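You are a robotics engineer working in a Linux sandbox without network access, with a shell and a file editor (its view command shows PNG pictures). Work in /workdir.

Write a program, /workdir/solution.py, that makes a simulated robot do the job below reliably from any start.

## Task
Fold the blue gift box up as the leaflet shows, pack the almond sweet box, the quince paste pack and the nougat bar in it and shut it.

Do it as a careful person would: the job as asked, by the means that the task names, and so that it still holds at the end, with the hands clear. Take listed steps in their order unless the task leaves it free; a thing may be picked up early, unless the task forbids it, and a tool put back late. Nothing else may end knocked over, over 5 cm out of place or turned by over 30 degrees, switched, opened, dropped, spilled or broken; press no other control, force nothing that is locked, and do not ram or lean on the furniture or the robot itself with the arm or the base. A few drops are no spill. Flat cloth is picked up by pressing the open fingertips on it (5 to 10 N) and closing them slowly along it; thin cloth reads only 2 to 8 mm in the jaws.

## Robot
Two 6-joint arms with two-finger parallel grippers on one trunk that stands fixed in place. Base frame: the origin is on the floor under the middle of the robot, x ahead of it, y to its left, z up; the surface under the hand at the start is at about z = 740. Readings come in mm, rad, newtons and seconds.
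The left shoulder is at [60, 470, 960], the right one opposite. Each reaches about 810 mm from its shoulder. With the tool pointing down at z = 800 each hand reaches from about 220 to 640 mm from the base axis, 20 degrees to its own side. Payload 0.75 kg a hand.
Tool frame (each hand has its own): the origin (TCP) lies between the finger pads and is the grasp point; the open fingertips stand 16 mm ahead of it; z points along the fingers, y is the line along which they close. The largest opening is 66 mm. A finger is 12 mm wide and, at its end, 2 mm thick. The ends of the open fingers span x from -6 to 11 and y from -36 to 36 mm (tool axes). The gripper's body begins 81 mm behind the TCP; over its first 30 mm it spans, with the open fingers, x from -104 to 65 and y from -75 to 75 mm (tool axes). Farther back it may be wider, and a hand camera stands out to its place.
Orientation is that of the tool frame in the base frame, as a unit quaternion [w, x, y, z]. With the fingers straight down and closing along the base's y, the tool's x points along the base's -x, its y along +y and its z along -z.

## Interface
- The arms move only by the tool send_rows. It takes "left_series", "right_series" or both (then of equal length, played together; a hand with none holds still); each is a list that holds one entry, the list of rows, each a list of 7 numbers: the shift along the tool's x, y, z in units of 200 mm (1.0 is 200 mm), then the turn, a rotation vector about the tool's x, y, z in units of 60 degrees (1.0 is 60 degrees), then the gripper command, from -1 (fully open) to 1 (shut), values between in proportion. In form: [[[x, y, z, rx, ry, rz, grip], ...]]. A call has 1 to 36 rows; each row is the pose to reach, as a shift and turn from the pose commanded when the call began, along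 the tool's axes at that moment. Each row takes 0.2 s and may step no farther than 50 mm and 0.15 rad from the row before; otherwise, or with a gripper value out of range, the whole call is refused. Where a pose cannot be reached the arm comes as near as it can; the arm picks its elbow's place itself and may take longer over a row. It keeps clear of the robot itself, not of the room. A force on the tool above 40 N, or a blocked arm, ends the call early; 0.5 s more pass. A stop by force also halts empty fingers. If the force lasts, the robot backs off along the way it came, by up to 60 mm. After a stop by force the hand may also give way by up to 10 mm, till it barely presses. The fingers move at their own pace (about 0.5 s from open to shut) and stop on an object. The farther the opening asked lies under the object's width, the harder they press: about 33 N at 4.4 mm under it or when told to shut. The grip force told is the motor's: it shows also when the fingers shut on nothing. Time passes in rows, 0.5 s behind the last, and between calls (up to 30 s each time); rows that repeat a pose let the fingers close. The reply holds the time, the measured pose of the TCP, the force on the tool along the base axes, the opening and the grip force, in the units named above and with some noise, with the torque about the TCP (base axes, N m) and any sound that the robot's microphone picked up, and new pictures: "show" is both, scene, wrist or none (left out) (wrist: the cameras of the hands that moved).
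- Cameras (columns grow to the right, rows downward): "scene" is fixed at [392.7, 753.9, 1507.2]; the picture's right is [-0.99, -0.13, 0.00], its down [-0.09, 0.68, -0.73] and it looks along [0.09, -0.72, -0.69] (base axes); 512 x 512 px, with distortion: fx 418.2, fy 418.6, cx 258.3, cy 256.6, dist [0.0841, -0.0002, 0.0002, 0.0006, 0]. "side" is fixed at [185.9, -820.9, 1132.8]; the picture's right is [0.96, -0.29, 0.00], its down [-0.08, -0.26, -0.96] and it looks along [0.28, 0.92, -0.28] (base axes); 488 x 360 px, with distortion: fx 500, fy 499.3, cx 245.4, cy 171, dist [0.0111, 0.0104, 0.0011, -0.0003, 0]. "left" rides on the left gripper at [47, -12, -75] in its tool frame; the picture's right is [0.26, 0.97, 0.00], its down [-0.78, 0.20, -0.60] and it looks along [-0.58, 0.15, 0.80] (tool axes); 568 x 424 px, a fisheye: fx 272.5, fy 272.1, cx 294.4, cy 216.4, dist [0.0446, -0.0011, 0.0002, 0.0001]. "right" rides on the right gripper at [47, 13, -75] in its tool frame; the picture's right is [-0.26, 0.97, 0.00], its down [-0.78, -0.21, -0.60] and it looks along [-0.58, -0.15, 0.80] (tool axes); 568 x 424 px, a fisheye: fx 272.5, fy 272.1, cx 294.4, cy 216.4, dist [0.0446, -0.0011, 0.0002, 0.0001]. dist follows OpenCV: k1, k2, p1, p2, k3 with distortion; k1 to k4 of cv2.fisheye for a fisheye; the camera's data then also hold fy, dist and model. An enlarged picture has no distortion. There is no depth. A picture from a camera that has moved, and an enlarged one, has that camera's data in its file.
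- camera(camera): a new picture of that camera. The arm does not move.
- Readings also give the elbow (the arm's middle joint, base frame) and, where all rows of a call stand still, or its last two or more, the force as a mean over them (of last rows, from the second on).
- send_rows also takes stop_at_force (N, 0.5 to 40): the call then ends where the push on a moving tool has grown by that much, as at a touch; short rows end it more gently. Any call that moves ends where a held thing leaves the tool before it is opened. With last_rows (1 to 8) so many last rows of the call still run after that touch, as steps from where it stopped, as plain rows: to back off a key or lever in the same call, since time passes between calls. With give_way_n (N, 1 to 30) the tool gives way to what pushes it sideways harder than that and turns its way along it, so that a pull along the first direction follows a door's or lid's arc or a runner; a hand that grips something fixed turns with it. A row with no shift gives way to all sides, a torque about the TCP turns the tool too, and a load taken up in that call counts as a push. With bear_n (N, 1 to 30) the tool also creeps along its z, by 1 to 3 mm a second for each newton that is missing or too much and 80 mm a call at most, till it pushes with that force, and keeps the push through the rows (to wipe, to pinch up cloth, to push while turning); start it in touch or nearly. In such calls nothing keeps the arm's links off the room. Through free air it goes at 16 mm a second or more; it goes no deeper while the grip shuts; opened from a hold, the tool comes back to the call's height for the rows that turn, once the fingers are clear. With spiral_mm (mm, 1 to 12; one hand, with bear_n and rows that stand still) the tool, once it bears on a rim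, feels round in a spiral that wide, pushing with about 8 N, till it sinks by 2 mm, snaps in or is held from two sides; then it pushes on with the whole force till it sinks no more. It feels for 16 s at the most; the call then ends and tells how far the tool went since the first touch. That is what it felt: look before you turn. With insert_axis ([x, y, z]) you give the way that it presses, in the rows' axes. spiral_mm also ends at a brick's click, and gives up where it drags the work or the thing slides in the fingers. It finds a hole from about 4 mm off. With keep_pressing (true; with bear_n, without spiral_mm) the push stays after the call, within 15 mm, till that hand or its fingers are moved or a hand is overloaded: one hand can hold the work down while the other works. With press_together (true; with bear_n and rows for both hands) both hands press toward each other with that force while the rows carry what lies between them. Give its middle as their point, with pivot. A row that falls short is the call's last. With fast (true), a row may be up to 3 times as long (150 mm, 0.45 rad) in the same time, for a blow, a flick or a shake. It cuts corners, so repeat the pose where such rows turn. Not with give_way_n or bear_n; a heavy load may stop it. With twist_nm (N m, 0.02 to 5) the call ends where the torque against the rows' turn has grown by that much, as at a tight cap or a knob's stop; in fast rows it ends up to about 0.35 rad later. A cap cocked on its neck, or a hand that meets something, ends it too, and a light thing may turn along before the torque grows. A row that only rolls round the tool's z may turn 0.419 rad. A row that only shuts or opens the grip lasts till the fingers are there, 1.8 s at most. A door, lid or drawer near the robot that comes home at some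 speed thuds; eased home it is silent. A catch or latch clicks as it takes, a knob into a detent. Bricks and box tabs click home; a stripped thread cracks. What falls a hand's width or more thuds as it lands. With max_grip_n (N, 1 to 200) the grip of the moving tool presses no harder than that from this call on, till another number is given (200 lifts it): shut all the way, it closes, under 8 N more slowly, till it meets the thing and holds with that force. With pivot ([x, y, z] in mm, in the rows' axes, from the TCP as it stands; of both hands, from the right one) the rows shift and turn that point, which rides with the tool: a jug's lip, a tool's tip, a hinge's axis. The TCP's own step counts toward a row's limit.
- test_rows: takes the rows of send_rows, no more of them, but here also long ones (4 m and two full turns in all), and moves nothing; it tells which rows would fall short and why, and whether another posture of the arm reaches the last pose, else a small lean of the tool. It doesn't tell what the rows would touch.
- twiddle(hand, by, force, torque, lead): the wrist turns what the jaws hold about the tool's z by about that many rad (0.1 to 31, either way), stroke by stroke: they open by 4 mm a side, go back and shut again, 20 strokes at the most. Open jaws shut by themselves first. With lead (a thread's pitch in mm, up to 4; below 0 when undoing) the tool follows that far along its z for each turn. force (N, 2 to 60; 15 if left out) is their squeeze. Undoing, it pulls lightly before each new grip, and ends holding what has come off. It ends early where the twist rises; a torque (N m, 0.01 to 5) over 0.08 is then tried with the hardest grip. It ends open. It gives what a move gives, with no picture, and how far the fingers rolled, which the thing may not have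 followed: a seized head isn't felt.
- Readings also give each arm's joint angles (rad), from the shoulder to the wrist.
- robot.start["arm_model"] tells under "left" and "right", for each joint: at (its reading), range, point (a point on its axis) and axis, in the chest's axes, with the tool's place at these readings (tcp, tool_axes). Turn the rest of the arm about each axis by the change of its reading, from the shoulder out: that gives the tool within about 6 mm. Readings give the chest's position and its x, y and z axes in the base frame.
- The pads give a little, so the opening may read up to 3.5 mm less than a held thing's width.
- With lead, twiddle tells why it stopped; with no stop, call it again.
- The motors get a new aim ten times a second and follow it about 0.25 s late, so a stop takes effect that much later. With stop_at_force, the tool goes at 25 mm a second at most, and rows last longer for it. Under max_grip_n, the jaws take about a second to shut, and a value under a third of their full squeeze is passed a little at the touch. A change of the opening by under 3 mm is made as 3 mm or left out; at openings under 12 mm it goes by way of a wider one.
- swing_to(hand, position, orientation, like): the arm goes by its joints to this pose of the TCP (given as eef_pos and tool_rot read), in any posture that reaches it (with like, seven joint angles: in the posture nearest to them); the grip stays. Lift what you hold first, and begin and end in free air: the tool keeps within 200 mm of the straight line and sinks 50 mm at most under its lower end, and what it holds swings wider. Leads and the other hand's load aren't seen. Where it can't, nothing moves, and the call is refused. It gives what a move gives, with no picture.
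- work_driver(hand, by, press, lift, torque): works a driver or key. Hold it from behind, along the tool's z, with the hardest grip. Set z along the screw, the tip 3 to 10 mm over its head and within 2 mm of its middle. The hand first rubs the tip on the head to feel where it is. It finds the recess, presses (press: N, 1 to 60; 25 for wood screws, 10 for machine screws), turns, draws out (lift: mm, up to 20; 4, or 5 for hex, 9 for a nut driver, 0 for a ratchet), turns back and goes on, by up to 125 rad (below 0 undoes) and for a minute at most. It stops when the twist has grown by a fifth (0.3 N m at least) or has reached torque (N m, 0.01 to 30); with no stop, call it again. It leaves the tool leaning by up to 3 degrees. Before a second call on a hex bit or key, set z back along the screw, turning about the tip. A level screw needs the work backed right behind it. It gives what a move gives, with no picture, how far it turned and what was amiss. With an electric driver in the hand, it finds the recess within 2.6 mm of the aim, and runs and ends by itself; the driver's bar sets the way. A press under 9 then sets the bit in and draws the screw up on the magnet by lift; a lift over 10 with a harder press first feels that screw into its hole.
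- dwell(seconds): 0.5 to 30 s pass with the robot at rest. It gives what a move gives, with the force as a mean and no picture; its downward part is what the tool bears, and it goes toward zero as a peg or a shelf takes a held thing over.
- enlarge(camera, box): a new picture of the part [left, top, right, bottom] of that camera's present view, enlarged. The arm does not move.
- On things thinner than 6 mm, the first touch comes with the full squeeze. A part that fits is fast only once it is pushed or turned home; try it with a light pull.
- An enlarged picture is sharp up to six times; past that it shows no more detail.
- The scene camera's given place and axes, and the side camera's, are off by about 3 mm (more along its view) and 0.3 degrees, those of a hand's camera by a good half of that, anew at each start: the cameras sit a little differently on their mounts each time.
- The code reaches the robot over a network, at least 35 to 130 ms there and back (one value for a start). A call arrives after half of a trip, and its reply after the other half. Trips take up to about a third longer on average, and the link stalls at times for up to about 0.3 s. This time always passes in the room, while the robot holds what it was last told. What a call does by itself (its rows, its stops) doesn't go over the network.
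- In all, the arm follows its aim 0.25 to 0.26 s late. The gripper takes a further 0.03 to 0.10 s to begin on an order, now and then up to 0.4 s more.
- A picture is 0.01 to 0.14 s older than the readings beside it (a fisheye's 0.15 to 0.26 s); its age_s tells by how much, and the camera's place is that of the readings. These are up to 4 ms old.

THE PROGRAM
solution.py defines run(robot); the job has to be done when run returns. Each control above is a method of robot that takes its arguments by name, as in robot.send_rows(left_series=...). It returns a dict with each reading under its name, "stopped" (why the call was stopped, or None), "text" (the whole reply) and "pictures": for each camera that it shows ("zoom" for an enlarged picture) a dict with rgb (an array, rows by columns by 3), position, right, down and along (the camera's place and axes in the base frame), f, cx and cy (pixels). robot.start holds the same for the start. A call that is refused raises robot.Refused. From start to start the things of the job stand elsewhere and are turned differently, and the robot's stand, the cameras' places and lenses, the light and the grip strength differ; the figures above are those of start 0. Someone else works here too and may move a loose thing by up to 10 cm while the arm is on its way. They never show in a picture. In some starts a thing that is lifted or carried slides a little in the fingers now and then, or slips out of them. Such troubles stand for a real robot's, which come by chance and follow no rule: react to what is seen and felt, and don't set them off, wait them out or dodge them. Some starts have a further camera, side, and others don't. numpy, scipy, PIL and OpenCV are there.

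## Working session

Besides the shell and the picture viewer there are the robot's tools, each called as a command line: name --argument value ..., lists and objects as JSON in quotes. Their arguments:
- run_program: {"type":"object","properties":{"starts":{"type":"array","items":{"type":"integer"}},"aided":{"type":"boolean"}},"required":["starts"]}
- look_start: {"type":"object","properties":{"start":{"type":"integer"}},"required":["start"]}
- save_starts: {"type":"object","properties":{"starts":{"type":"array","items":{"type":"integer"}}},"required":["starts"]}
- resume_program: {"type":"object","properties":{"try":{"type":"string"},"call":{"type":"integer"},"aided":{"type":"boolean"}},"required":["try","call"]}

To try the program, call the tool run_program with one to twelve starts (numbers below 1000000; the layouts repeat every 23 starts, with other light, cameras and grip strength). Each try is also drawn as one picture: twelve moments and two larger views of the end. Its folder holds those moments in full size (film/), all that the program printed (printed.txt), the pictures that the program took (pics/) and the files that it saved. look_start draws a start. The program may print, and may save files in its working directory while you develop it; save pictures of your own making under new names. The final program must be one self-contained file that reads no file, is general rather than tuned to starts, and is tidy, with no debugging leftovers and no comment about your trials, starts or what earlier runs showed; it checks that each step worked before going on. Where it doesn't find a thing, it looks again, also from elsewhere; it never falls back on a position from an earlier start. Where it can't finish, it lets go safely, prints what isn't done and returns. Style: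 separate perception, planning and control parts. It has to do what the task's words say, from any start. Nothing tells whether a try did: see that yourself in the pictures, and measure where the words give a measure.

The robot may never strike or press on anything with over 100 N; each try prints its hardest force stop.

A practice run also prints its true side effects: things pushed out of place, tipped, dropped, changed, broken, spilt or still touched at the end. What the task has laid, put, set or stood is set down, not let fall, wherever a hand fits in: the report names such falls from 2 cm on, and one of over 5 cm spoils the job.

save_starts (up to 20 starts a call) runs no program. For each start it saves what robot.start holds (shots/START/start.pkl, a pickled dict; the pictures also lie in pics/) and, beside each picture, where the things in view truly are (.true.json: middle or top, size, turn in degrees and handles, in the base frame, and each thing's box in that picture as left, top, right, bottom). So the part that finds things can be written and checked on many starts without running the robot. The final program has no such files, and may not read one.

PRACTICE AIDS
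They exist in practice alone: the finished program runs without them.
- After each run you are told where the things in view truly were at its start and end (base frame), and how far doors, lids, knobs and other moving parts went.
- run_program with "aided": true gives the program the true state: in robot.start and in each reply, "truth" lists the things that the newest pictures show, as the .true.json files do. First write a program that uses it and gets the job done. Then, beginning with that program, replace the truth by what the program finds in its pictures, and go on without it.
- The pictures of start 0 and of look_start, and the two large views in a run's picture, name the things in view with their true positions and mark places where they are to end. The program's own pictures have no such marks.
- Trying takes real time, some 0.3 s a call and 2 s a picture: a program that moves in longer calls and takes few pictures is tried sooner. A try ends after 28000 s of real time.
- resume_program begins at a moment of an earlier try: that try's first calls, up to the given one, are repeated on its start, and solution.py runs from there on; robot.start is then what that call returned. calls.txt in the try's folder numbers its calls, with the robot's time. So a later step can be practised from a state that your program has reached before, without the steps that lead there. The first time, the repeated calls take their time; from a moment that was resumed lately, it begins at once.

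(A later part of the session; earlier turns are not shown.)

```bash
cd /workdir; tail -22 runs/074_start5/log.txt | cut -c1-170; cat runs/074_start5/trace.txt | cut -c1-150 | tail -50; cat x/f2.py
```

```text
#559 333,114,50 0.98  e(0 -0 -0) 
   lump 3271 [ 1.4 39.8]
   far n 0.57
   item n 0.59 0.93
   item n 0.63 0.90
   item n 0.55 0.89
#593 333,114,50 0.98  e(0 -0 -0) 
   lump 2640 [1.3 1.9]
== 5 t=1235
#612 341,105,-11 0.97  e(1 -1 0) 
#646 343,106,-11 0.96  e(1 -2 0) RW=93
#671 343,106,-11 0.97  e(2 -2 0) 
#693 345,105,-11 0.96  e(4 -3 0) 
== 6 t=1479
forced miss
#721 295,128,-3 0.73x4  e(71 -28 -129) LW=92(+46) lid=-14(+15) RW=75(+13) tuck=58(-17)
   glance 0.58 13515
Trying to fold the panel 'lid': the box seems to have been moved
#740 294,56,-14 0.74x4  e(25 20 -152) LW=92(+60) lid=-5(+6) RW=75(+16) tuck=62(-28)
   glance 0.39 13033
Trying to fold the panel 'lid': the box seems to have been moved
TROUBLE the box cannot be made out
#571 pick:13 r [-291 -342   23] e [-1  0 -1] F [ 0 -1  2] g48/0.0 dB [0 0 0]  
#573 pick:19 r [-288 -344   82] e [ 1 -2 -1] F [ 1 -1 -4] g30/7.0 dB [0 0 0]  
#580 put_in:8 r [10  1 84] e [-1 -1 -4] F [12  4 -3] g30/7.0 dB [0 0 0]  
#581 put_in:9 r [11  1 45] e [ 0 -1  3] F [2 0 2] g30/6.9 dB [0 0 0]  
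#584 put_in:11 r [10  5 24] e [-1  2  2] F [-11  -3   4] g30/7.4 dB [0 0 0]  
#586 put_in:13 r [ 3  1 93] e [ 2 -1  4] F [ 0  0 -3] g35/0.1 dB [0 0 0]  
#598 take:3 r [-58 -26  41] e [-1 -1 -2] F [1 0 2] g34/0.1 dB [0 0 0]  
#602 slide:4 r [-50  26  46] e [2 0 3] F [-2 -2  1] g2/33.1 dB [  0 -10 -61]  
#603 let_go:8 r [-57 -26  45] e [1 1 2] F [ 0 -1  6] g2/33.1 dB [-3  1  1]  
#605 let_go:10 r [-68 -28  98] e [ 1 -1 -5] F [ 1  1 -3] g30/0.2 dB [-2  1  1]  
#616 take:3 l [-56 -20  43] e [0 2 1] F [ 1 -1  2] g30/0.0 dB [-1  1  0]  
#620 hold_front:5 l [-57 -23  43] e [-1 -1  0] F [ 3 -3  9] g2/32.4 dB [-2  1  0]  
#622 take:3 r [  89 -100  114] e [1 1 0] F [-2 -4  2] g60/0.0 dB [-2  1  0]  
#624 start_wing:6 r [ 54 -77 129] e [ 1 -2  2] F [ -2 -13   3] g2/32.9 dB [-1  1 -1]  lid=-18 RW=96
#626 start_wing:8 r [ 65 -91 127] e [1 0 1] F [3 6 0] g2/33.3 dB [-1  1 -1]  lid=-24 RW=52
#628 release:2 r [  51 -115  171] e [-1 -1 -2] F [ 3  6 -1] g30/0.0 dB [-1  1 -1]  back=90
#630 fold_wing:10 r [  99 -109  118] e [-2  2  1] F [-4 -4  3] g50/0.0 dB [-1  2 -1]  
#631 fold_wing:12 r [ 89 -82 125] e [ 6 -3 -1] F [-4 -8  2] g65/0.1 dB [-1  2 -1]  lid=-26 RW=90
#632 fold_wing:13 r [ 76 -56 129] e [-1  1  0] F [-3 -6  2] g50/0.1 dB [-2  2  0]  lid=-34 RW=121
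#633 fold_wing:14 r [ 77 -40 129] e [ 4 -1  0] F [ 0 -4  0] g20/1.6 dB [-2  2  0]  lid=-26 RW=158
#635 fold_wing:16 r [  80 -102  126] e [-4  2  0] F [ 3  5 -4] g65/0.0 dB [-2  2  0]  RW=93
#636 fold_wing:18 r [  96 -149  145] e [ 0 -1  0] F [ 4  3 -2] g65/0.1 dB [-2  2  0]  
#638 let_go:8 l [-56 -22  43] e [0 0 0] F [-3  3  2] g2/33.2 dB [0 3 0]  
#640 let_go:10 l [-67 -22 100] e [ 0  0 -3] F [ 4 -3 -4] g30/0.1 dB [0 3 0]  
#651 take:3 r [-55  20  41] e [ 2 -2 -1] F [0 1 2] g30/0.1 dB [-1  2  0]  
#655 hold_front:5 r [-58  23  44] e [-1  1  1] F [-1 -3 12] g2/33.4 dB [-2  2  0]  
#658 take:3 l [123  34 180] e [ 0 -2  0] F [1 0 2] g66/0.1 dB [-2  2  0]  lid=-33
#662 fold_tuck:5 l [ 76  36 170] e [-1  0  0] F [0 1 2] g2/32.9 dB [-2  2  0]  lid=-27 tuck=106
#663 fold_tuck:6 l [ 90  36 189] e [0 1 3] F [-5  2  0] g2/32.9 dB [-2  2  0]  tuck=56
#665 release:2 l [ 72  85 214] e [-1  0 -3] F [ 5 -1 -2] g30/0.0 dB [-2  2  0]  tuck=53
#673 take:3 l [ 84  99 118] e [ 0 -1  1] F [ 1 -1  1] g60/0.0 dB [-2  2  0]  LR=93
#675 start_wing:6 l [ 54  76 129] e [0 1 2] F [-5  5  3] g2/33.0 dB [-2  2  0]  LW=96 lid=-18
#677 start_wing:8 l [ 65  91 127] e [1 0 2] F [-6  2  3] g2/33.2 dB [-2  2  0]  LW=52 lid=-24
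#679 release:2 l [ 50 114 169] e [-2 -1 -4] F [ 6 -2 -1] g30/0.1 dB [-2  2  0]  
#681 fold_wing:10 l [100 109 118] e [-2 -2  1] F [1 1 2] g50/0.1 dB [-2  2  0]  
#682 fold_wing:12 l [ 85  85 125] e [ 3  6 -1] F [ 6  1 -4] g66/0.0 dB [-2  2  0]  LW=87
#683 fold_wing:13 l [ 75  57 127] e [-2  0 -1] F [-3  1 -2] g50/0.6 dB [-2  2  0]  LW=121 lid=-34
#684 fold_wing:14 l [ 76  41 130] e [3 2 0] F [ 7  1 -4] g19/1.0 dB [-2  2  0]  LW=158 lid=-25
#686 fold_wing:16 l [ 83  99 127] e [-1 -4  1] F [ 7  0 -3] g66/0.0 dB [-2  2  0]  LW=93 lid=-33
#687 fold_wing:18 l [ 97 148 144] e [1 0 0] F [-1  0 -4] g66/0.1 dB [-2  2  0]  
#694 let_go:8 r [-59  23  44] e [0 0 1] F [ 1  7 -3] g2/33.0 dB [-4  2  0]  
#696 let_go:10 r [-70  23 103] e [-1  1  0] F [ 1  1 -3] g30/0.1 dB [-4  2  0]  
#701 pinch_tuck:15 l [151 -12 201] e [2 0 2] F [12 -8  2] g60/0.0 dB [-4  2  0]  
#702 pinch_tuck:17 l [ 25 -13 153] e [-2  0  0] F [ 5 -4  4] g48/1.5 dB [-4  2  0]  lid=13 tuck=111
#703 pinch_tuck:18 l [ 21 -12 140] e [-2  0 -4] F [-7  2  3] g40/1.5 dB [-4  2  0]  lid=16 tuck=128
#704 bad:2 l [ -7 -10 117] e [4 2 2] F [ 5 -5  0] g36/2.1 dB [-18   2   0]  lid=26 tuck=142
#705 bad:2 l [-24 -12  98] e [21  1 21] F [ 6  2 20] g66/1.8 dB [-27   2   0]  lid=28 tuck=87
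#706 shut_lid:8 l [-33 -14  75] e [15 -1 18] F [ 0  4 24] g66/1.8 dB [-50   0   1]  lid=25 tuck=98
#707 shut_lid:9 l [-33 -14  75] e [15 -1 18] F [ 1  3 31] g66/2.0 dB [-50   0   1]  
#709 shut_lid:11 l [-48 -11 105] e [ 1  1 -2] F [ 1  0 -3] g66/0.1 dB [-66   2   1] t1 lid=7 tuck=79
def experiment(j):
    if any(np.abs(np.array(j.robot.start['left_eef_pos'])-p).max()<2 for p in([328.9,130.6,1046.6],[361.7,208.8,992.8])) or 'FORCED' in os.environ:
        real=Steps.lead_tuck_in
        def bad(s):
            Steps.lead_tuck_in=real; print('forced miss'); at=s.pinch_tuck()
            s.lead_lid(on_lid,(at,at-31,37,4.5),(45,14,37,2)); s.lead_lid(on_lid,(45,14,37,2),(50,14,66,0),(78,12,66,0),max_grip_n=200)
        Steps.lead_tuck_in=bad
    try: stages(j); j.clear_hands()
    except (Trouble,Mishap) as e: print('TROUBLE',e); j.give_up()
    shot(j,'scene',r=130)
```

```bash
cd /workdir; cat src/track.py; cat src/see.py
```

```text
# ---------------------------------------------------------------- perception: the box at any stage
def panel_rings():
    """For each panel: points round its outline, the outward normals of the sides between them,
    and which of those sides are cut (and so show the brown core of the card)."""
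    rings = []
    for name, (parent, point, axis, outline) in PANELS.items():
        ring = np.vstack([np.linspace(a, b, int(np.linalg.norm(b - a) / 18) + 2)[:-1]
                          for a, b in zip(outline, np.roll(outline, -1, axis=0))])
        sides = np.roll(ring, -1, axis=0) - ring
        middles = ring + sides / 2
        normals = sides[:, ::-1] * [1, -1]
        normals *= np.sign(np.sum(normals * (middles - ring.mean(0))))
        cut = np.ones(len(ring), bool)
        for other, (above, at, along, _) in PANELS.items():
            if above == name or (other == name and parent):
                cut &= np.abs((middles - at[:2]) @ np.cross(EZ, along)[:2]) > 0.6
        rings.append((np.vstack([np.c_[ring, np.full(len(ring), z)] for z in (0, CARD)]), normals, cut))
    return rings


RINGS = panel_rings()
SLOTS = np.array([[(su * u, sv * v, CARD) for u, v in ((17.7, 79.7), (41.7, 79.7), (41.7, 84.3), (17.7, 84.3))]
                  for su in (1, -1) for sv in (1, -1)])


def back_to_front(places, corners, pixels):
    """The order in which to paint the panels, given in the camera's frame."""
    normals = np.array([m[:3, 2] for m in places])
    offsets = np.array([m[:3, 2] @ apply(m, CARD / 2 * EZ) for m in places])
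    heights = [(points @ normals.T - offsets) * -np.sign(offsets) for points in corners]
    behind, before = np.array([h.max(0) < 3.5 for h in heights]), np.array([h.min(0) > -3.5 for h in heights])
    low, high = np.array([p.min(0) for p in pixels]), np.array([p.max(0) for p in pixels])
    hides = ~behind & ~before.T & ((low[:, None] < high) & (high[:, None] > low)).all(2)
    left, order = list(range(len(places))), []
    while left:
        order.append(left.pop(int(np.argmin(hides[np.ix_(left, left)].sum(1)))))
    return order


def blue_share(rgb):
    """From 0 to 1: how surely each pixel shows the box's blue, in any light."""
    return np.clip((blueness(rgb) / (20.0 + rgb[..., 2] + rgb[..., 0]) + 0.02) / 0.18, 0, 1).astype(np.float32)


class BoxView:
    """A picture from a hand, to be compared with drawings of the box. hidden are convex bodies in the way."""

    def __init__(self, picture, hidden=()):
        self.picture, self.blue = picture, blue_share(picture.rgb)
        covered = finger_mask(picture)
        for corners in hidden:
            if apply(inv(picture.pose), corners)[:, 2].min() > 10:
                fill_hull(covered, picture, corners)
        grid = np.stack(np.meshgrid(*map(np.arange, picture.size)), -1)
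        light = cv2.GaussianBlur(picture.rgb.max(-1).astype(np.float32), (5, 5), 1)
        self.clear = ((covered < 0.5) & picture.holds(grid)) * np.clip((light - 10) / 14, 0, 1)

    def draw(self, box, angles, zoom):
        """1 where the box would show its blue."""
        base = inv(self.picture.pose) @ box
        places = [base @ m for m in fold(angles).values()]
        corners = [apply(m, ring) for m, (ring, _, _) in zip(places, RINGS)] + [apply(base, SLOTS.reshape(-1, 3))]
        pixels = (16 * ((self.picture.pixels(np.vstack(corners)) + 0.5) * zoom - 0.5)).round().astype(np.int32)
        pixels = np.split(pixels, np.cumsum([len(c) for c in corners[:-1]]))
        image = np.zeros((self.picture.size[::-1] * zoom).astype(int), np.uint8)
        for k in back_to_front(places, corners[:-1], pixels[:-1]):
            (ring, normals, cut), eye = RINGS[k], inv(places[k])[:3, 3]
            under, over = pixels[k].reshape(2, -1, 2)
            after = np.arange(1, len(cut) + 1) % len(cut)
            sides = np.stack([under, under[after], over[after], over], 1)
            facing = ((eye[:2] - ring[:len(cut), :2]) * normals).sum(1) > 0
            for chosen, value in ((facing & ~cut, 255), (facing & cut, 0)):
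                if chosen.any():
                    cv2.fillPoly(image, sides[chosen], value, shift=4)
            if abs(eye[2] - CARD / 2) > CARD:
                cv2.fillPoly(image, [over if eye[2] > 0 else under], 255, shift=4)
            if k == 0:
                cv2.fillPoly(image, pixels[-1].reshape(-1, 4, 2), 0, shift=4)
        return image

    def misfit(self, box, angles, shrink):
        """Drawing less picture, at 1 / shrink of the picture's size."""
        zoom = 2 if shrink < 3 else 1
        drawn = cv2.resize(self.draw(box, angles, zoom), tuple(self.picture.size), interpolation=cv2.INTER_AREA)
        error = (drawn.astype(np.float32) / 255 - self.blue) * self.clear
        return cv2.GaussianBlur(cv2.resize(error, None, fx=1 / shrink, fy=1 / shrink, interpolation=cv2.INTER_AREA),
                                (5, 5), 0.8).ravel() * shrink

    def agreement(self, box, angles):
        """The share of blue, drawn or seen near the drawing, that is both; and the drawn area in pixels."""
        drawn = self.draw(box, angles, 1) / np.float32(255)
        near = cv2.dilate(drawn, np.ones((25, 25), np.uint8)) * self.clear
        return ((np.minimum(drawn, self.blue) * near).sum() / (1 + (np.maximum(drawn, self.blue) * near).sum()),
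                (drawn * self.clear).sum())


def disagreement(views, box, angles, shrink=2):
    return sum(np.square(view.misfit(box, angles, shrink)).sum() for view in views)


def refine_box(views, box, angles, free, shrinks=(8, 8, 4, 4, 4, 2, 2, 2), firm=0.01):
    """Fits the box's place and the angles of the free creases; firm is the cost of changing them."""
    def state(x):
        return box @ frame(rot_of(np.radians(x[2] / 2) * EZ), [x[0], x[1], 0]), {
            **angles, **{name: angles.get(name, 0) + 1.5 * d for name, d in zip(free, x[3:])}}

    def misfit(x, shrink):
        return np.concatenate([view.misfit(*state(x), shrink) for view in views])

    def slope(x, r, axis, shrink):
        """Of the misfit along one axis, from a step that moves no edge farther than it is blurred."""
        for step in (0.4 + shrink / 4) * np.array([1, 0.4, 0.16]):
            change = misfit(x + step * axis, shrink) - r
            if np.abs(change).max() < 0.4 * shrink:
                break
        return change / step

    x = np.zeros(3 + len(free))
    prior = np.r_[np.full(3, firm), np.full(len(free), 0.25 + min(firm, 1))]
    for shrink in shrinks:
        r = misfit(x, shrink)
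        jac = np.stack([slope(x, r, axis, shrink) for axis in np.eye(len(x))], 1)
        moving = jac.any(1)
        jac = jac[moving]
        change = -np.linalg.solve(jac.T @ jac + np.diag(prior + 0.3), jac.T @ r[moving] + prior * x)
        x = min((x + s * change for s in (0, 0.5, 1.2, 2.5)),
                key=lambda y: np.square(misfit(y, shrink)).sum() + prior @ y ** 2)
    return state(x)


def search_box(views, box, angles):
    """The likeliest place of a box that has been pushed aside."""
    points = box_points(np.eye(4), angles)[::2]
    shifts = np.mgrid[-140:141:10, -140:141:10, 0:1].reshape(3, -1).T
    maps = [cv2.blur((2 * view.blue - 1.3) * view.clear, (9, 9)) for view in views]
    options = []
    for yaw in range(-60, 61, 6):
        turned = box @ turn(EZ, yaw)
        score = 0
        for view, image in zip(views, maps):
            px = view.picture.project(apply(turned, points) + shifts[:, None])
            score = score + (view.picture.sample(image, px) * view.picture.holds(px)).sum(1)
        options += [frame(pos=shifts[k]) @ turned for k in np.argsort(score)[-3:]]
    return min(options, key=lambda place: disagreement(views, place, angles, 8))


def track_box(views, box, angles, free, before, held=False):
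    """The box's place and angles, and how well they explain the views (0 to 1).

    before gives other angles for some creases: those that they still have if the last step failed.
    held says that a hand has kept the box in its place.
    """
    doubts = [{name: angle} for name, angle in before.items()] + [before] * (len(before) > 1)
    # With all walls up, little of the outline tells a shift of the box from a tilt of its lid.
    firm = 0.01 if angles["left outer"] < 78 else 25 if held else 12

    def agreement(state):
        shares, areas = np.array([view.agreement(*state) for view in views]).T
        return shares @ areas / (1 + areas.sum())

    def resolved(place, found, margin):
        """Tries the doubtful creases at all angles; leaving the expected ones has to pay by margin."""
        for doubt in doubts[::-1]:
            span = max(10, *(abs(doubt[name] - angles[name]) for name in doubt))
            options = [{**found, **{name: angles[name] + s * (doubt[name] - angles[name]) for name in doubt}}
                       for s in np.arange(-21, span + 10, 3) / span]
            found = min([found] + options, key=lambda option: disagreement(views, place, option)
                        + margin * min(1, max(abs(option[name] - angles[name]) for name in doubt) / 30))
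        return found

    def fitted(place):
        place, _ = refine_box(views, place, angles, [], (8, 8, 4, 4), firm)
        return refine_box(views, place, resolved(place, angles, 60), free, firm=firm)

    place, found = fitted(box)
    if agreement((place, found)) < 0.96:
        other = fitted(search_box(views, box, angles))
        if disagreement(views, *other) + 30 * firm < disagreement(views, place, found):
            place, found = other
    best = refine_box(views, place, resolved(place, found, 12), free, (4, 4, 2, 2), firm)
    return *best, agreement(best)


# ---------------------------------------------------------------- perception: the flat blank
def blueness(rgb):
    return rgb[..., 2].astype(np.float32) - rgb[..., 0]


def finger_corners(gap, side):
    """Corners of one finger in the tool frame."""
    return np.array([(sx * x + (2.6 if z > 0 else 0), side * (gap / 2 + y), z) for sx in (1, -1)
                     for x, thick, z in ((6, 2, 16), (23, 24, -35), (27, 25, -48), (27, 25, -72))
                     for y in (0, thick)], float)


def fill_hull(mask, picture, corners, value=1):
    """Paints the outline of a convex body."""
    steps = np.linspace(0, 1, 6)[:, None, None, None]
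    pts = (corners[:, None] * steps + corners[None] * (1 - steps)).reshape(-1, 3)
    px = np.clip(picture.project(pts), -2000, 2000)
    cv2.fillConvexPoly(mask, cv2.convexHull(px.round().astype(np.int32)), value)


def finger_mask(picture, margin=21):
    """1 where the camera's own fingers may be."""
    mask = np.zeros(picture.rgb.shape[:2], np.uint8)
    for side in (1, -1):
        fill_hull(mask, picture, apply(picture.tool, finger_corners(picture.gap, side)))
    return cv2.dilate(mask, np.ones((margin, margin), np.uint8)).astype(np.float32)


def draw_blank(pose, scale, size):
    """The blank from above, in a square picture that has x along its columns."""
    image = np.zeros((size, size), np.uint8)
    for _, _, _, outline in PANELS.values():
        pts = (outline @ pose[:2, :2].T + pose[:2, 3]) / scale + size // 2
        cv2.fillPoly(image, [(16 * pts).round().astype(np.int32)], 1, shift=4)
    return image


def edge_points(outline, step):
    """Points along a polygon, with its outward normals there."""
    after = np.roll(outline, -1, axis=0)
    sign = np.sign(np.sum(outline[:, 0] * after[:, 1] - outline[:, 1] * after[:, 0]))
    for a, b in zip(outline, after):
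        length = np.linalg.norm(b - a)
        n = max(1, int(length / step))
        for s in (np.arange(n) + 0.5) / n if length > 5 else ():
            yield a + s * (b - a), sign * np.array([b[1] - a[1], a[0] - b[0]]) / length


def blank_edges():
    """Points on the cut edges of the flat blank's upper face, and the normals there."""
    image = draw_blank(np.eye(4), 0.5, 1200)
    points, normals = [], []
    for _, _, _, outline in PANELS.values():
        for p, n in edge_points(outline, 4):
            x, y = (2 * (p + np.outer((1, 2, 3.5), n)) + 600).round().astype(int).T
            on_tab = abs(p[1]) > 219 and 16 < abs(p[0]) < 43
            if not on_tab and not image[y, x].any():
                points.append([*p, CARD])
                normals.append([*n, 0])
    for su in (1, -1):
        for sv in (1, -1):
            for u in np.linspace(20, 39.4, 6):
                points += [[su * u, sv * 79.7, CARD], [su * u, sv * 84.3, CARD]]
                normals += [[0, sv, 0], [0, -sv, 0]]
    return np.array(points), np.array(normals, float)


BLANK_POINTS, BLANK_NORMALS = blank_edges()


def spot_blank(picture):
    """Roughly where the flat blank lies, and how much of it shows there (0 to 1)."""
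    scale, half, corner = 5.0, 62, np.array([-150.0, -550.0])
    x, y = np.meshgrid(corner[0] + scale * np.arange(230), corner[1] + scale * np.arange(290))
    px = picture.project(np.stack([x, y, np.full_like(x, TABLE_Z)], -1))
    seen = picture.holds(px) & (picture.sample(finger_mask(picture), px) < 0.5)
    blue = picture.sample(blueness(picture.rgb), px)
    evidence = (np.clip((blue - 10) / 25, -1, 1) * seen).astype(np.float32)
    best = (-1, None)
    for yaw in range(-180, 180, 3):
        shape = draw_blank(on_table(0, 0, yaw), scale, 2 * half + 1)
        template = 2.0 * shape - cv2.dilate(shape, np.ones((9, 9), np.uint8))
        _, score, _, at = cv2.minMaxLoc(cv2.matchTemplate(evidence, template.astype(np.float32), cv2.TM_CCORR))
        if score / np.abs(template).sum() > best[0]:
            best = (score / np.abs(template).sum(), on_table(*(corner + scale * (np.array(at) + half)), yaw))
    return best[1], best[0]


def twist(x):
    """A small motion: three shifts (mm) and three turns (hundredths of a radian)."""
    return frame(rot_of(x[3:] / 100), x[:3])


def blue_borders(picture, blue, hidden, px, normals, reach):
    """How far along each normal the nearest end of blue lies, and whether there is one."""
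    t = np.arange(-reach - 3, reach + 3.01, 0.5)
    lines = px[:, None] + t[:, None] * normals[:, None]
    value = np.clip(picture.sample(blue, lines), 0, None)
    hid = picture.sample(hidden, lines) > 0.01
    over = value[:, 6:] - value[:, :-6] / 2
    ends = (value[:, :-12] > 25) & (over[:, :-6] >= 0) & (over[:, 1:-5] < 0) & ~hid[:, 12:] & ~hid[:, :-12]
    i, k = np.arange(len(px)), np.argmin(np.where(ends, np.abs(t[6:-6]), np.inf), axis=1)
    part = over[i, k] / np.maximum(over[i, k] - over[i, k + 1], 1e-6)
    return t[6:-6][k] + 0.5 * np.clip(part, 0, 1), ends[i, k] & picture.holds(px, 6)


def fit_blank(picture, guess):
    """The blank's pose as the camera sees it, that pose's weight, and the share of edges that fit."""
    blue, hidden, seen = blueness(picture.rgb), finger_mask(picture), inv(picture.pose) @ guess
    for reach in (30, 24, 18, 12, 8, 5, 3, 3, 2):
        px = picture.pixels(apply(seen, BLANK_POINTS))
        along = picture.pixels(apply(seen, BLANK_POINTS + 0.5 * np.cross(EZ, BLANK_NORMALS))) - px
        normals = along[:, ::-1] * [-1, 1] / np.linalg.norm(along, axis=1)[:, None]
        away, found = blue_borders(picture, blue, hidden, px, normals, reach)
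        if found.sum() < 40:
            return seen, np.zeros((6, 6)), 0.0
        points, target, n = BLANK_POINTS[found], (px + away[:, None] * normals)[found], normals[found]

        def misfit(x):
            return ((picture.pixels(apply(twist(x) @ seen, points)) - target) * n).sum(1)

        for _ in range(4):
            r = misfit(np.zeros(6))
            jac = np.stack([(misfit(0.01 * e) - r) / 0.01 for e in np.eye(6)], 1)
            w = (1 + (r / max(0.5, reach / 4)) ** 2) ** -2
            weight = jac.T @ (jac * w[:, None])
            seen = twist(-np.linalg.solve(weight + 0.05 * reach * np.eye(6), jac.T @ (w * r))) @ seen
    showing = picture.holds(px, 6) & (picture.sample(hidden, px[None])[0] < 0.01)
    return seen, weight, (np.abs(r) < 1).sum() / max(showing.sum(), 120)


def finger_tips(hand):
    """The corners of the open fingers that stand out in that hand's picture (tool frame)."""
    return np.array([[8.1, 33 * SIDE[hand], 15.3], [8.9, -33 * SIDE[hand], 13.7]])


def find_tips(pictures):
    """The pixels of finger_tips in pictures taken by one open hand."""
    image = np.median([p.rgb.max(-1) for p in pictures], axis=0).astype(np.uint8)
    first, r, out = pictures[0], 24, []
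    for tip in finger_tips(first.hand):
        x, y = first.project(apply(first.tool, tip)).round().astype(int)
        patch = cv2.resize(image[y - r:y + r + 1, x - r:x + r + 1], None, fx=4, fy=4, interpolation=cv2.INTER_CUBIC)
        dark = cv2.threshold(patch, 0, 1, cv2.THRESH_BINARY_INV + cv2.THRESH_OTSU)[1]
        _, labels, stats, _ = cv2.connectedComponentsWithStats(
            cv2.morphologyEx(dark, cv2.MORPH_OPEN, np.ones((5, 5), np.uint8)))
        rows, cols = np.nonzero(labels == 1 + np.argmax(stats[1:, 4]))
        ahead = -0.6 * np.sign(tip[1]) * cols - rows
        end = ahead > ahead.max() - 3
        out.append(np.array([cols[end].mean(), rows[end].mean()]) / 4 - 0.375 + [x - r, y - r])
    return np.array(out)


def calibrate(arms, views):
    """Fits the arms' joint offsets and camera mounts to views (picture, the blank as seen, weight).

    Returns the blank's place, and how far each view disagrees with it.
    """
    spread = np.r_[np.radians([1, 0.5, 0.5, 2.5, 2.5, 3]), 1.2, 1.2, 1.2, 0.3, 0.3, 0.3]
    roots = [np.linalg.cholesky(np.linalg.inv(4 * np.linalg.inv(weight) + 0.02 * np.eye(6))).T for _, _, weight in views]
    taken = {hand: [picture for picture, _, _ in views if picture.hand == hand] for hand in HANDS}
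    tips = {hand: find_tips(pictures) for hand, pictures in taken.items()}

    def own(x):
        return dict(zip(HANDS, x[:24].reshape(2, 12) * spread))

    def errors(x):
        for (picture, seen, _), root in zip(views, roots):
            p = own(x)[picture.hand]
            camera = arms[picture.hand].camera_pose(picture.q, picture.given, p[:6], twist(p[6:]))
            e = inv(camera) @ on_table(*x[24:]) @ inv(seen)
            yield root @ np.r_[e[:3, 3], 100 * vec_of(e[:3, :3])]

    def misfit(x):
        out = [x[:24], *errors(x)]
        for hand, p in own(x).items():
            px = taken[hand][0].pixels(apply(inv(arms[hand].camera @ twist(p[6:])), finger_tips(hand)))
            out.append((px - tips[hand]).ravel() / 0.6)
        return np.concatenate(out)

    first = views[0][0].pose @ views[0][1]
    x = np.r_[np.zeros(24), first[:2, 3], yaw_of(first)]
    for loss in ("linear", "cauchy"):
        x = least_squares(misfit, x, loss=loss, f_scale=3.0, max_nfev=30).x
    for hand, p in own(x).items():
        arms[hand].recalibrate(p[:6], twist(p[6:]))
    return on_table(*x[24:]), [np.linalg.norm(e) for e in errors(x)]
```

```bash
cd /workdir; cat src/geo.py; cat src/item.py; cat tools/rl.py; cat mk.sh dry.sh
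```

```text
import re
from collections import namedtuple

import cv2
import numpy as np
from scipy.optimize import least_squares
from scipy.spatial.transform import Rotation

# ---------------------------------------------------------------- geometry
TABLE_Z = 740.0
HANDS = ("left", "right")
SIDE = {"left": 1, "right": -1}
EX, EY, EZ = np.eye(3)


def sd(a):
    return np.sin(np.radians(a))


def cd(a):
    return np.cos(np.radians(a))


def unit(v):
    v = np.asarray(v, float)
    return v / np.linalg.norm(v)


def frame(rot=None, pos=None):
    m = np.eye(4)
    if rot is not None:
        m[:3, :3] = rot
    if pos is not None:
        m[:3, 3] = pos
    return m


def inv(m):
    return frame(m[:3, :3].T, -m[:3, :3].T @ m[:3, 3])


def rot_of(vec):
    return cv2.Rodrigues(np.array(vec, float))[0]


def vec_of(rot):
    return Rotation.from_matrix(rot).as_rotvec()


def turn(axis, degrees, point=(0, 0, 0)):
    """The turn about the line along axis through point."""
    r, p = rot_of(np.radians(degrees) * unit(axis)), np.asarray(point, float)
    return frame(r, p - r @ p)


def apply(m, pts):
    return np.asarray(pts, float) @ m[:3, :3].T + m[:3, 3]


def aim(z, y):
    """Tool axes with the fingers along z, closing as nearly along y as they can."""
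    z, y = unit(z), np.asarray(y, float)
    y = unit(y - z * (y @ z))
    return np.column_stack([np.cross(y, z), y, z])


def blend(a, b, s):
    step = rot_of(s * vec_of(a[:3, :3].T @ b[:3, :3]))
    return frame(a[:3, :3] @ step, (1 - s) * a[:3, 3] + s * b[:3, 3])


def on_table(x, y, yaw):
    return frame(rot_of(np.radians(yaw) * EZ), (x, y, TABLE_Z))


def yaw_of(m):
    return np.degrees(np.arctan2(m[1, 0], m[0, 0]))


def levelled(m):
    return on_table(*m[:2, 3], yaw_of(m))


def wrap(a):
    return (a + 180) % 360 - 180


def cuboid(low, high):
    return np.array(np.meshgrid(*zip(low, high)), float).reshape(3, -1).T


def apart(a, b):
    """How far two places on the table differ, in mm; a turn counts at 150 mm from the middle."""
    return np.hypot(np.linalg.norm((a - b)[:2, 3]), 150 * np.radians(wrap(yaw_of(a) - yaw_of(b))))


# ---------------------------------------------------------------- the box
# Box frame: origin on the table under the middle of the floor panel, x towards
# the lid, y to the left. Outlines are those of the flat blank; each starts and
# ends on the panel's crease.
CARD = 3.0


def blank_panels():
    """name -> (parent, point on the crease, its direction, outline)."""
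    def both(half):
        return half + [(x, -y) for x, y in half[::-1]]

    def corner(cx, cy, r, start, stop, n):
        return [(cx + r * cd(a), cy + r * sd(a)) for a in np.linspace(start, stop, n)]

    ear = [(60, 85), (60, 134), (63.6, 138), (101.3, 138), (115.5, 113.3), (117, 85)]
    wing = [(123, 77.5), (125, 87), (130, 97), (138, 106), (150, 118), (168.7, 131.3),
            (203.7, 131.3), (222.7, 77.5)]
    panels = {
        "floor": (None, (0, 0), EX, both([(-56.5, 88), (56.5, 88)])),
        "front": ("floor", (-56.5, 0), EY, both([(-56.5, 85.5), (-119.3, 85.5)]
                                                + corner(-119.3, 0, 10, 90, 18, 3))),
        "back": ("floor", (56.5, 0), -EY, both([(56.5, 85.5), (120, 85.5)])),
        "lid": ("back", (120, 0), -EY, both([(120, 77.5), (230, 77.5)])),
        "tuck": ("lid", (230, 0), -EY, both([(230, 73)] + corner(262.4, 49, 24, 90, 0, 5))),
    }
    for hand, s in SIDE.items():
        def add(name, parent, y, outline):
            panels[f"{hand} {name}"] = (parent, (0, s * y), s * EX, [(u, s * v) for u, v in outline])
        add("front ear", "front", 85, [(-u, v) for u, v in ear])
        add("back ear", "back", 85, ear)
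        add("outer", "floor", 88, [(-57.7, 88), (-57.7, 151.5), (57.7, 151.5), (57.7, 88)])
        add("rim", f"{hand} outer", 151.5, [(-53.6, 151.5), (-53.6, 158), (53.6, 158), (53.6, 151.5)])
        add("inner", f"{hand} rim", 158, [(-53.6, 158), (-50.7, 220), (50.7, 220), (53.6, 158)])
        add("wing", "lid", 77.5, wing)
    return {name: (parent, np.array([*point, CARD / 2]), axis, np.array(outline, float))
            for name, (parent, point, axis, outline) in panels.items()}


PANELS = blank_panels()


def fold(angles):
    """name -> the motion that takes that panel from the flat blank to its folded place."""
    out = {}
    for name, (parent, point, axis, _) in PANELS.items():
        a = angles.get(name, 0.0)
        out[name] = np.eye(4) if parent is None else out[parent] @ turn(axis, a, point) if a else out[parent]
    return out


# ---------------------------------------------------------------- cameras
class Picture:
    """A picture with its lens and the camera's given place."""

    def __init__(self, data):
        self.rgb = np.asarray(data["rgb"])
        self.focal = np.array([data["f"], data.get("fy", data["f"])])
        self.centre = np.array([data["cx"], data["cy"]])
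        self.dist = data.get("dist")
        self.fisheye = data.get("model") == "fisheye"
        u, _, v = np.linalg.svd(np.column_stack([data["right"], data["down"], data["along"]]))
        self.pose = frame(u @ v, data["position"])
        self.size = np.array(self.rgb.shape[1::-1])

    def pixels(self, pts):
        """Pixels of points given in the camera's own frame."""
        x, y, z = np.moveaxis(pts, -1, 0)
        k = self.dist
        if self.fisheye:
            r = np.hypot(x, y)
            t = np.arctan2(r, z)
            s = t * (1 + t ** 2 * (k[0] + t ** 2 * (k[1] + t ** 2 * (k[2] + t ** 2 * k[3])))) / np.maximum(r, 1e-9)
            u, v = x * s, y * s
        else:
            z = np.maximum(z, 1e-3)
            u, v = np.clip(x / z, -3, 3), np.clip(y / z, -3, 3)
            if k is not None:
                r2 = u * u + v * v
                g = 1 + r2 * (k[0] + r2 * (k[1] + r2 * k[4]))
                u, v = (u * g + 2 * k[2] * u * v + k[3] * (r2 + 2 * u * u),
                        v * g + k[2] * (r2 + 2 * v * v) + 2 * k[3] * u * v)
        return np.stack([u, v], -1) * self.focal + self.centre

    def project(self, pts):
        return self.pixels(apply(inv(self.pose), pts))

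    def holds(self, px, margin=3):
        ok = ((px > margin) & (px < self.size - 1 - margin)).all(-1)
        if self.fisheye:
            ok &= np.linalg.norm(px - self.centre, axis=-1) < 1.1 * self.focal[0] - margin
        return ok

    def sample(self, image, px):
        px = px.astype(np.float32)
        return cv2.remap(image, px[..., 0], px[..., 1], cv2.INTER_LINEAR, borderMode=cv2.BORDER_REPLICATE)


# ---------------------------------------------------------------- perception: the sweets
# Each has a label on top: two rows of lettering, as (half length, lower edge, upper edge), inside a dark
# line. tint is log(red / green), log(green / blue) of the label's paper.
Item = namedtuple("Item", "size rows tint")
ITEMS = {"almond sweet box": Item((80, 45, 18), ((31, 2, 10), (26, -13, -7)), (0.05, 0.48)),
         "quince paste pack": Item((70, 40, 18), ((27, 0, 11), (22, -11, -7)), (0.29, 0.65)),
         "nougat bar": Item((95, 30, 20), ((36, -2, 10), (31, -9, -4)), (0.02, 0.0))}
LINE = np.array([0.925, 0.834])  # the shares of an item's length and width that the line encloses


def item_corners(name, margin=0):
    """In the item's frame, which has its origin under the item's middle and x along it."""
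    length, width, height = ITEMS[name].size
    return cuboid(np.array([-length / 2, -width / 2, 0]) - margin, np.array([length / 2, width / 2, height]) + margin)


def label_maps(picture, plane, half):
    """What a picture shows on a plane, in millimetres so far round its origin: the strength of fine
    dark strokes, and the tint of what lies between them."""
    ticks = np.arange(-half, half + 1.0)
    px = picture.project(apply(plane, np.stack([*np.meshgrid(ticks, ticks), np.zeros(2 * ticks.shape)], -1)))
    rgb = picture.sample(cv2.GaussianBlur(picture.rgb.astype(np.float32), (3, 3), 0.5), px) + 12
    paper = cv2.morphologyEx(rgb, cv2.MORPH_CLOSE, np.ones((5, 5)))
    clear = picture.holds(px) & (picture.sample(finger_mask(picture, 5), px) < 0.5)
    return (1 - rgb[..., 1] / paper[..., 1]) * clear, np.log(paper[..., :2] / paper[..., 1:])


def label_pattern(name):
    """How dark the label is, millimetre by millimetre."""
    (length, width, _), rows, _ = ITEMS[name]
    x, y = np.abs(np.arange(-(length // 2), length // 2 + 1)), np.arange(-(width // 2), width // 2 + 1)[:, None]
    outside = np.maximum(x - LINE[0] * length / 2, np.abs(y) - LINE[1] * width / 2)
    pattern = np.clip(1 - np.abs(outside), 0, 1)
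    for half, low, high in rows:
        pattern += 0.4 * (x <= half) * (y > low) * (y <= high)
    return cv2.GaussianBlur(pattern.astype(np.float32), (0, 0), 1.2)


def spot_item(picture, name, place, reach, yaws=range(0, 360, 4)):
    """Searches round a place, in the plane of its label, for an item. Returns a score (0 to 1) and its place."""
    (length, _, height), _, tint = ITEMS[name]
    half, pattern, best = int(reach + 0.6 * length), label_pattern(name), (0, place)
    ink, tints = label_maps(picture, place @ frame(pos=height * EZ), half)
    alike = np.exp(-np.square((cv2.blur(tints, (15, 15)) - tint) / (0.2, 0.4)).sum(-1) / 2)
    maps = np.dstack([cv2.GaussianBlur(ink, (0, 0), 1.2), 0.4 + 0.6 * alike]).astype(np.float32)
    size, (y, x) = pattern.shape[::-1], np.array(pattern.shape) // 2
    for yaw in yaws:
        ink, alike = cv2.split(cv2.warpAffine(maps, cv2.getRotationMatrix2D((half, half), yaw, 1), maps.shape[:2]))
        spread = np.sqrt(np.abs(cv2.blur(ink ** 2, size) - cv2.blur(ink, size) ** 2) + 0.015 ** 2)
        match = cv2.matchTemplate(ink, (pattern - pattern.mean()) / pattern.std() / pattern.size, cv2.TM_CCORR)
        _, score, _, at = cv2.minMaxLoc(match * (alike / spread)[y:-y, x:-x])
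        if score > best[0]:
            best = (score, place @ turn(EZ, yaw) @ frame(pos=[at[0] + x - half, at[1] + y - half, 0]))
    return best


def fit_item(picture, name, guess, tilting=1.0):
    """An item's pose from its label's line, and the share of that line which fits. It may tilt by
    about so many degrees from the guess."""
    length, width, height = ITEMS[name].size
    x, y = LINE * (length, width) / 2
    points, normals = map(np.array, zip(*edge_points(np.array([(x, y), (-x, y), (-x, -y), (x, -y)]), 2.5)))
    straight = (np.abs(points) < (x - 2, y - 2)).any(1)
    points, normals = (np.c_[a[straight], np.zeros(straight.sum())] for a in (points, normals))
    green, hidden = picture.rgb[..., 1].astype(np.float32) + 12, finger_mask(picture, 1)
    label, spread = guess @ frame(pos=height * EZ), np.array([10, 10, 5, 1.75 * tilting, 1.75 * tilting, 15])
    state, t, eye = np.zeros(6), np.arange(-9, 9.01, 0.25), picture.pose[:3, 3]
    for reach in (5, 4, 3, 2, 1.5):
        lines = apply(label @ twist(state), points[:, None] + t[:, None] * normals[:, None])
        px = picture.project(lines)
        value = cv2.GaussianBlur(picture.sample(green, px), (5, 1), 1)
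        ink = 1 - value / cv2.morphologyEx(value, cv2.MORPH_CLOSE, np.ones((1, 15)))
        peaks = (ink > 0.1) & (ink >= cv2.dilate(ink, np.ones((1, 7)))) & (np.abs(t) <= reach)
        merit = np.where(peaks, np.minimum(ink, 0.3) - 0.03 * np.abs(t - 1), -1)
        i, k = np.arange(len(points)), np.argmax(merit, axis=1)
        showing = picture.holds(px[i, k]) & (picture.sample(hidden, px)[i, k] < 0.5)
        found = peaks[i, k] & showing

        def misfit(s):
            back = inv(label @ twist(s))
            start, ways = apply(back, eye), (lines[i, k][found] - eye) @ back[:3, :3].T
            return ((start - ways * start[2] / ways[:, 2:] - points[found]) * normals[found]).sum(1)

        for _ in range(4):
            r = misfit(state)
            jac = np.stack([(misfit(state + 0.01 * e) - r) / 0.01 for e in np.eye(6)], 1)
            w = 1 / (1 + (r / (reach / 4)) ** 2)
            state = state - np.linalg.solve(jac.T @ (jac * w[:, None]) + np.diag(spread ** -2.0),
                                            jac.T @ (w * r) + state / spread ** 2)
    fitting = (np.abs(misfit(state)) < 0.7).sum()
    return label @ twist(state) @ frame(pos=-height * EZ), fitting / max(showing.sum(), 0.7 * len(points))


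def locate_item(picture, name, guesses, reach, yaws=range(0, 360, 4), tilting=1.0):
    """An item's pose from a near view, or None if it is not within reach of any of the guesses."""
    score, place = max((spot_item(picture, name, guess, reach, yaws) for guess in guesses), key=lambda found: found[0])
    if place[:3, 0] @ guesses[0][:3, 0] < 0:
        place = place @ turn(EZ, 180)
    pose, share = fit_item(picture, name, place, tilting)
    note("   item", name[0], "%.2f %.2f" % (score, share))
    return pose if score > 0.42 and share > 0.6 else None


def spot_lump(picture, box, known):
    """The area (mm^2) and the place of what lies in the box, apart from the known bodies."""
    u, v = np.meshgrid(np.arange(-50, 51.0), np.arange(-74, 75.0))
    px = picture.project(apply(box, np.stack([u, v, np.full_like(u, 18)], -1)))
    covered = finger_mask(picture)
    for corners in known:
        fill_hull(covered, picture, corners)
    rgb = picture.sample(cv2.GaussianBlur(picture.rgb, (5, 5), 1), px)
    lump = (blue_share(rgb) < 0.5) & (rgb[..., 0] > 35) & (picture.sample(covered, px) < 0.5) & picture.holds(px)
    lump = cv2.morphologyEx(lump.astype(np.uint8), cv2.MORPH_OPEN, np.ones((13, 13), np.uint8)) > 0
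    return lump.sum(), frame(pos=[u[lump].mean(), v[lump].mean(), CARD] if lump.any() else None)
"""replay of recorded looks"""
import sys,glob,time
exec(open('/workdir/tools/lib.py').read())
def unpack(d):
    p=Picture.__new__(Picture); p.__dict__.update(d); p.rgb=cv2.imdecode(np.frombuffer(d['rgb'],np.uint8),1); return p
def load(f):
    d=pickle.load(open(f,'rb')); d['pictures']=[unpack(p) for p in d['pics']]
    if 'hidden' in d: d['views']=[BoxView(p,h) for p,h in zip(d['pictures'],d['hidden'])]
    return d
def overlay(v,box,angles):
    im=v.picture.rgb[...,::-1].copy(); dr=v.draw(box,angles,1); e=cv2.morphologyEx(dr,cv2.MORPH_GRADIENT,np.ones((2,2),np.uint8))>0
    im[v.clear<.5]//=2; im[e]=(0,0,255); return im
def errs(d,out):
    b,a,s=out; e=inv(d['box'])@b; A={k:v for k,v in d['true'].items() if k in PANELS}
    return 'e(%.0f %.0f %.0f) %.3f '%(*e[:2,3],yaw_of(e),s)+' '.join(f'{short(k)}{a[k]-v:+.0f}' for k,v in A.items() if abs(a[k]-v)>5 and not k.endswith('rim'))
if __name__=='__main__':
    d=load(sys.argv[1]); A={**d['args'][1],**{k:v for k,v in d['true'].items() if k in PANELS}}
    print('args',np.r_[d['args'][0][:2,3],yaw_of(d['args'][0])],{short(k):round(v) for k,v in d['args'][1].items() if abs(v)>1},d['args'][3]); print('true',np.r_[d['box'][:2,3],yaw_of(d['box'])],{short(k):round(v) for k,v in d['true'].items() if abs(v)>1})
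    t=time.time(); d['out']=track_box(d['views'],*d['args']); print(time.time()-t)
    print(errs(d,d['out']),'dis',disagreement(d['views'],*d['out'][:2]),'true',disagreement(d['views'],d['box'],A))
    r=refine_box(d['views'],d['box'],A,d['args'][2]); print('from truth',errs(d,(*r,0)),disagreement(d['views'],*r))
    cv2.imwrite('/workdir/view/m.png',np.vstack([np.hstack([overlay(v,*s) for v in d['views'][:2]]) for s in(d['out'][:2],r)]))
#!/bin/sh
# mk.sh experiment.py [state.pkl]
cd /workdir; cat src/geo.py src/see.py src/track.py src/item.py src/arm.py src/plan.py src/work.py src/job.py src/dev.py > solution.py
if [ -n "$2" ]; then echo "STATE='$(base64 -w0 $2)'" >> solution.py; python3 -c "import pickle,sys;print('resume call',pickle.load(open('$2','rb'))[0])"; else echo "STATE=None" >> solution.py; fi
cat $1 >> solution.py; python3 -m py_compile solution.py
python3 tools/dry.py "$@" 2>&1 | tr ';' '\n' | grep -v '^ *[a-z_]*:[0-9]*$' | grep -v '^ *$' | cut -c1-200
```

```bash
cd /workdir; grep -n "" runs/074_start20/trace.txt | cut -c1-150 | sed -n '36,46p;62,84p'; sed -n '205,216p' runs/074_start20/calls.txt | cut -c1-250
```

```text
36:#137 drag:8 r [  38 -131    7] e [ 1 -1  2] F [ -3 -10  18] g0/22.7 dB [1 1 0]  
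37:#150 pry:8 l [ -1 191  10] e [-1  0  0] F [1 0 2] g66/0.0 dB [1 1 0]  
38:#151 pry:11 l [  0 191   3] e [0 0 2] F [-7  3 18] g66/0.0 dB [1 1 0]  
39:#152 pry:11 l [  0 191   3] e [0 0 2] F [-1  2 26] g66/0.0 dB [1 1 0]  
40:#153 pry:12 l [  0 191   3] e [0 2 2] F [-2  4 29] g65/7.1 dB [1 1 0]  
41:#154 pry:15 l [  1 180  10] e [  1 -10  -2] F [-1 -5 18] g37/0.1 dB [2 4 0]  
42:#155 pry:15 l [ -6 178  13] e [ -6   0 -16] F [-3  2  3] g4/0.1 dB [-1 17  0]  
43:#156 pry:15 l [ -6 190   6] e [-6  1 -9] F [ 4 -2 -4] g0/15.1 dB [-1 17  0]  
44:#157 pry:16 l [  0 197  18] e [0 8 3] F [0 3 4] g65/0.1 dB [ 6 -3  1]  
45:#158 pry:17 l [  0 155 109] e [ 0 -1 -1] F [ 0  1 -3] g66/0.0 dB [ 7 -6  0]  
46:#168 pry:8 l [  1 192  11] e [1 0 2] F [1 0 1] g66/0.0 dB [2 1 0]  
62:#194 pry:16 l [   1 -192   18] e [ 1 -2  3] F [-6  5  9] g66/0.1 dB [ 0 -2  1]  RI=21
63:#195 pry:17 l [   1 -156  112] e [1 0 2] F [ 5 -6 -2] g66/0.0 dB [ 0 -1  0]  
64:#205 drag:7 l [117  72  11] e [0 0 1] F [1 0 2] g0/22.7 dB [1 1 0]  
65:#206 drag:8 l [117  72   6] e [0 0 2] F [-4  3 17] g0/22.4 dB [1 1 0]  
66:#207 drag:8 l [117  72   6] e [0 0 2] F [-3  1 16] g0/22.1 dB [1 1 0]  
67:#209 drag:7 r [-44 -70  13] e [ 1 -2  2] F [1 0 3] g0/22.8 dB [1 1 0]  
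68:#210 drag:8 r [-45 -67   8] e [0 1 3] F [ -1 -11   8] g0/22.4 dB [1 1 0]  
69:#211 drag:8 r [-45 -67   8] e [0 1 3] F [ -1 -11   6] g0/22.9 dB [1 1 0]  
70:#232 withdraw:8 l [110  75  91] e [-1  2 -2] F [ 0 -1 -4] g30/0.0 dB [  72   49 -122]  
71:#233 withdraw:8 l [113  74 157] e [ 1  1 -1] F [ 1  1 -4] g30/0.0 dB [  72   49 -122]  
72:#252 withdraw:8 l [115  73  88] e [ 3  0 -4] F [ 1  0 -3] g30/0.1 dB [  72   67 -116]  
73:#253 withdraw:8 l [114  72 156] e [ 1 -1 -2] F [ 1 -1 -4] g30/0.1 dB [  72   67 -116]  
74:#272 withdraw:8 l [108  67 100] e [-1  0 -2] F [ 0 -1 -3] g30/0.1 dB [  76   63 -114]  
75:#273 withdraw:8 l [111  68 167] e [0 1 0] F [ 1  1 -2] g30/0.0 dB [  76   63 -114]  
76:#289 drag:7 l [107  73  33] e [-4 -2 24] F [0 0 4] g0/22.2 dB [  80   57 -115]  
77:#290 drag:8 l [107  73  32] e [-4 -1 29] F [-1  1  2] g0/22.8 dB [  80   57 -115]  
78:#291 drag:8 l [107  73  32] e [-4 -2 29] F [-1  1  1] g0/22.6 dB [  80   57 -115]  
79:#293 drag:7 r [-46 -76  10] e [-1  1 -3] F [-3 11  4] g0/23.0 dB [  80   57 -115]  
80:#294 drag:8 r [-45 -80  10] e [ 0 -2  3] F [-3 10 14] g0/22.8 dB [  80   54 -115]  
81:#295 drag:8 r [-45 -80  10] e [ 0 -2  3] F [-4 10 18] g0/23.3 dB [  80   54 -115]  
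82:#315 drag:7 l [111  76   9] e [1 0 0] F [0 1 2] g0/22.4 dB [  95   51 -140]  
83:#316 drag:8 l [111  77   6] e [1 1 3] F [3 0 6] g0/22.5 dB [  95   51 -140]  
84:#317 drag:8 l [111  77   6] e [1 1 3] F [ 7 -3 15] g0/22.1 dB [  95   51 -140]  
205 346.0 s send_rows
206 347.2 s send_rows
207 348.1 s send_rows
208 352.6 s send_rows
209 353.6 s send_rows
210 354.9 s send_rows
211 355.7 s send_rows
212 361.2 s send_rows
213 362.9 s send_rows
214 367.4 s send_rows
215 370.3 s send_rows
216 371.4 s dwell
```

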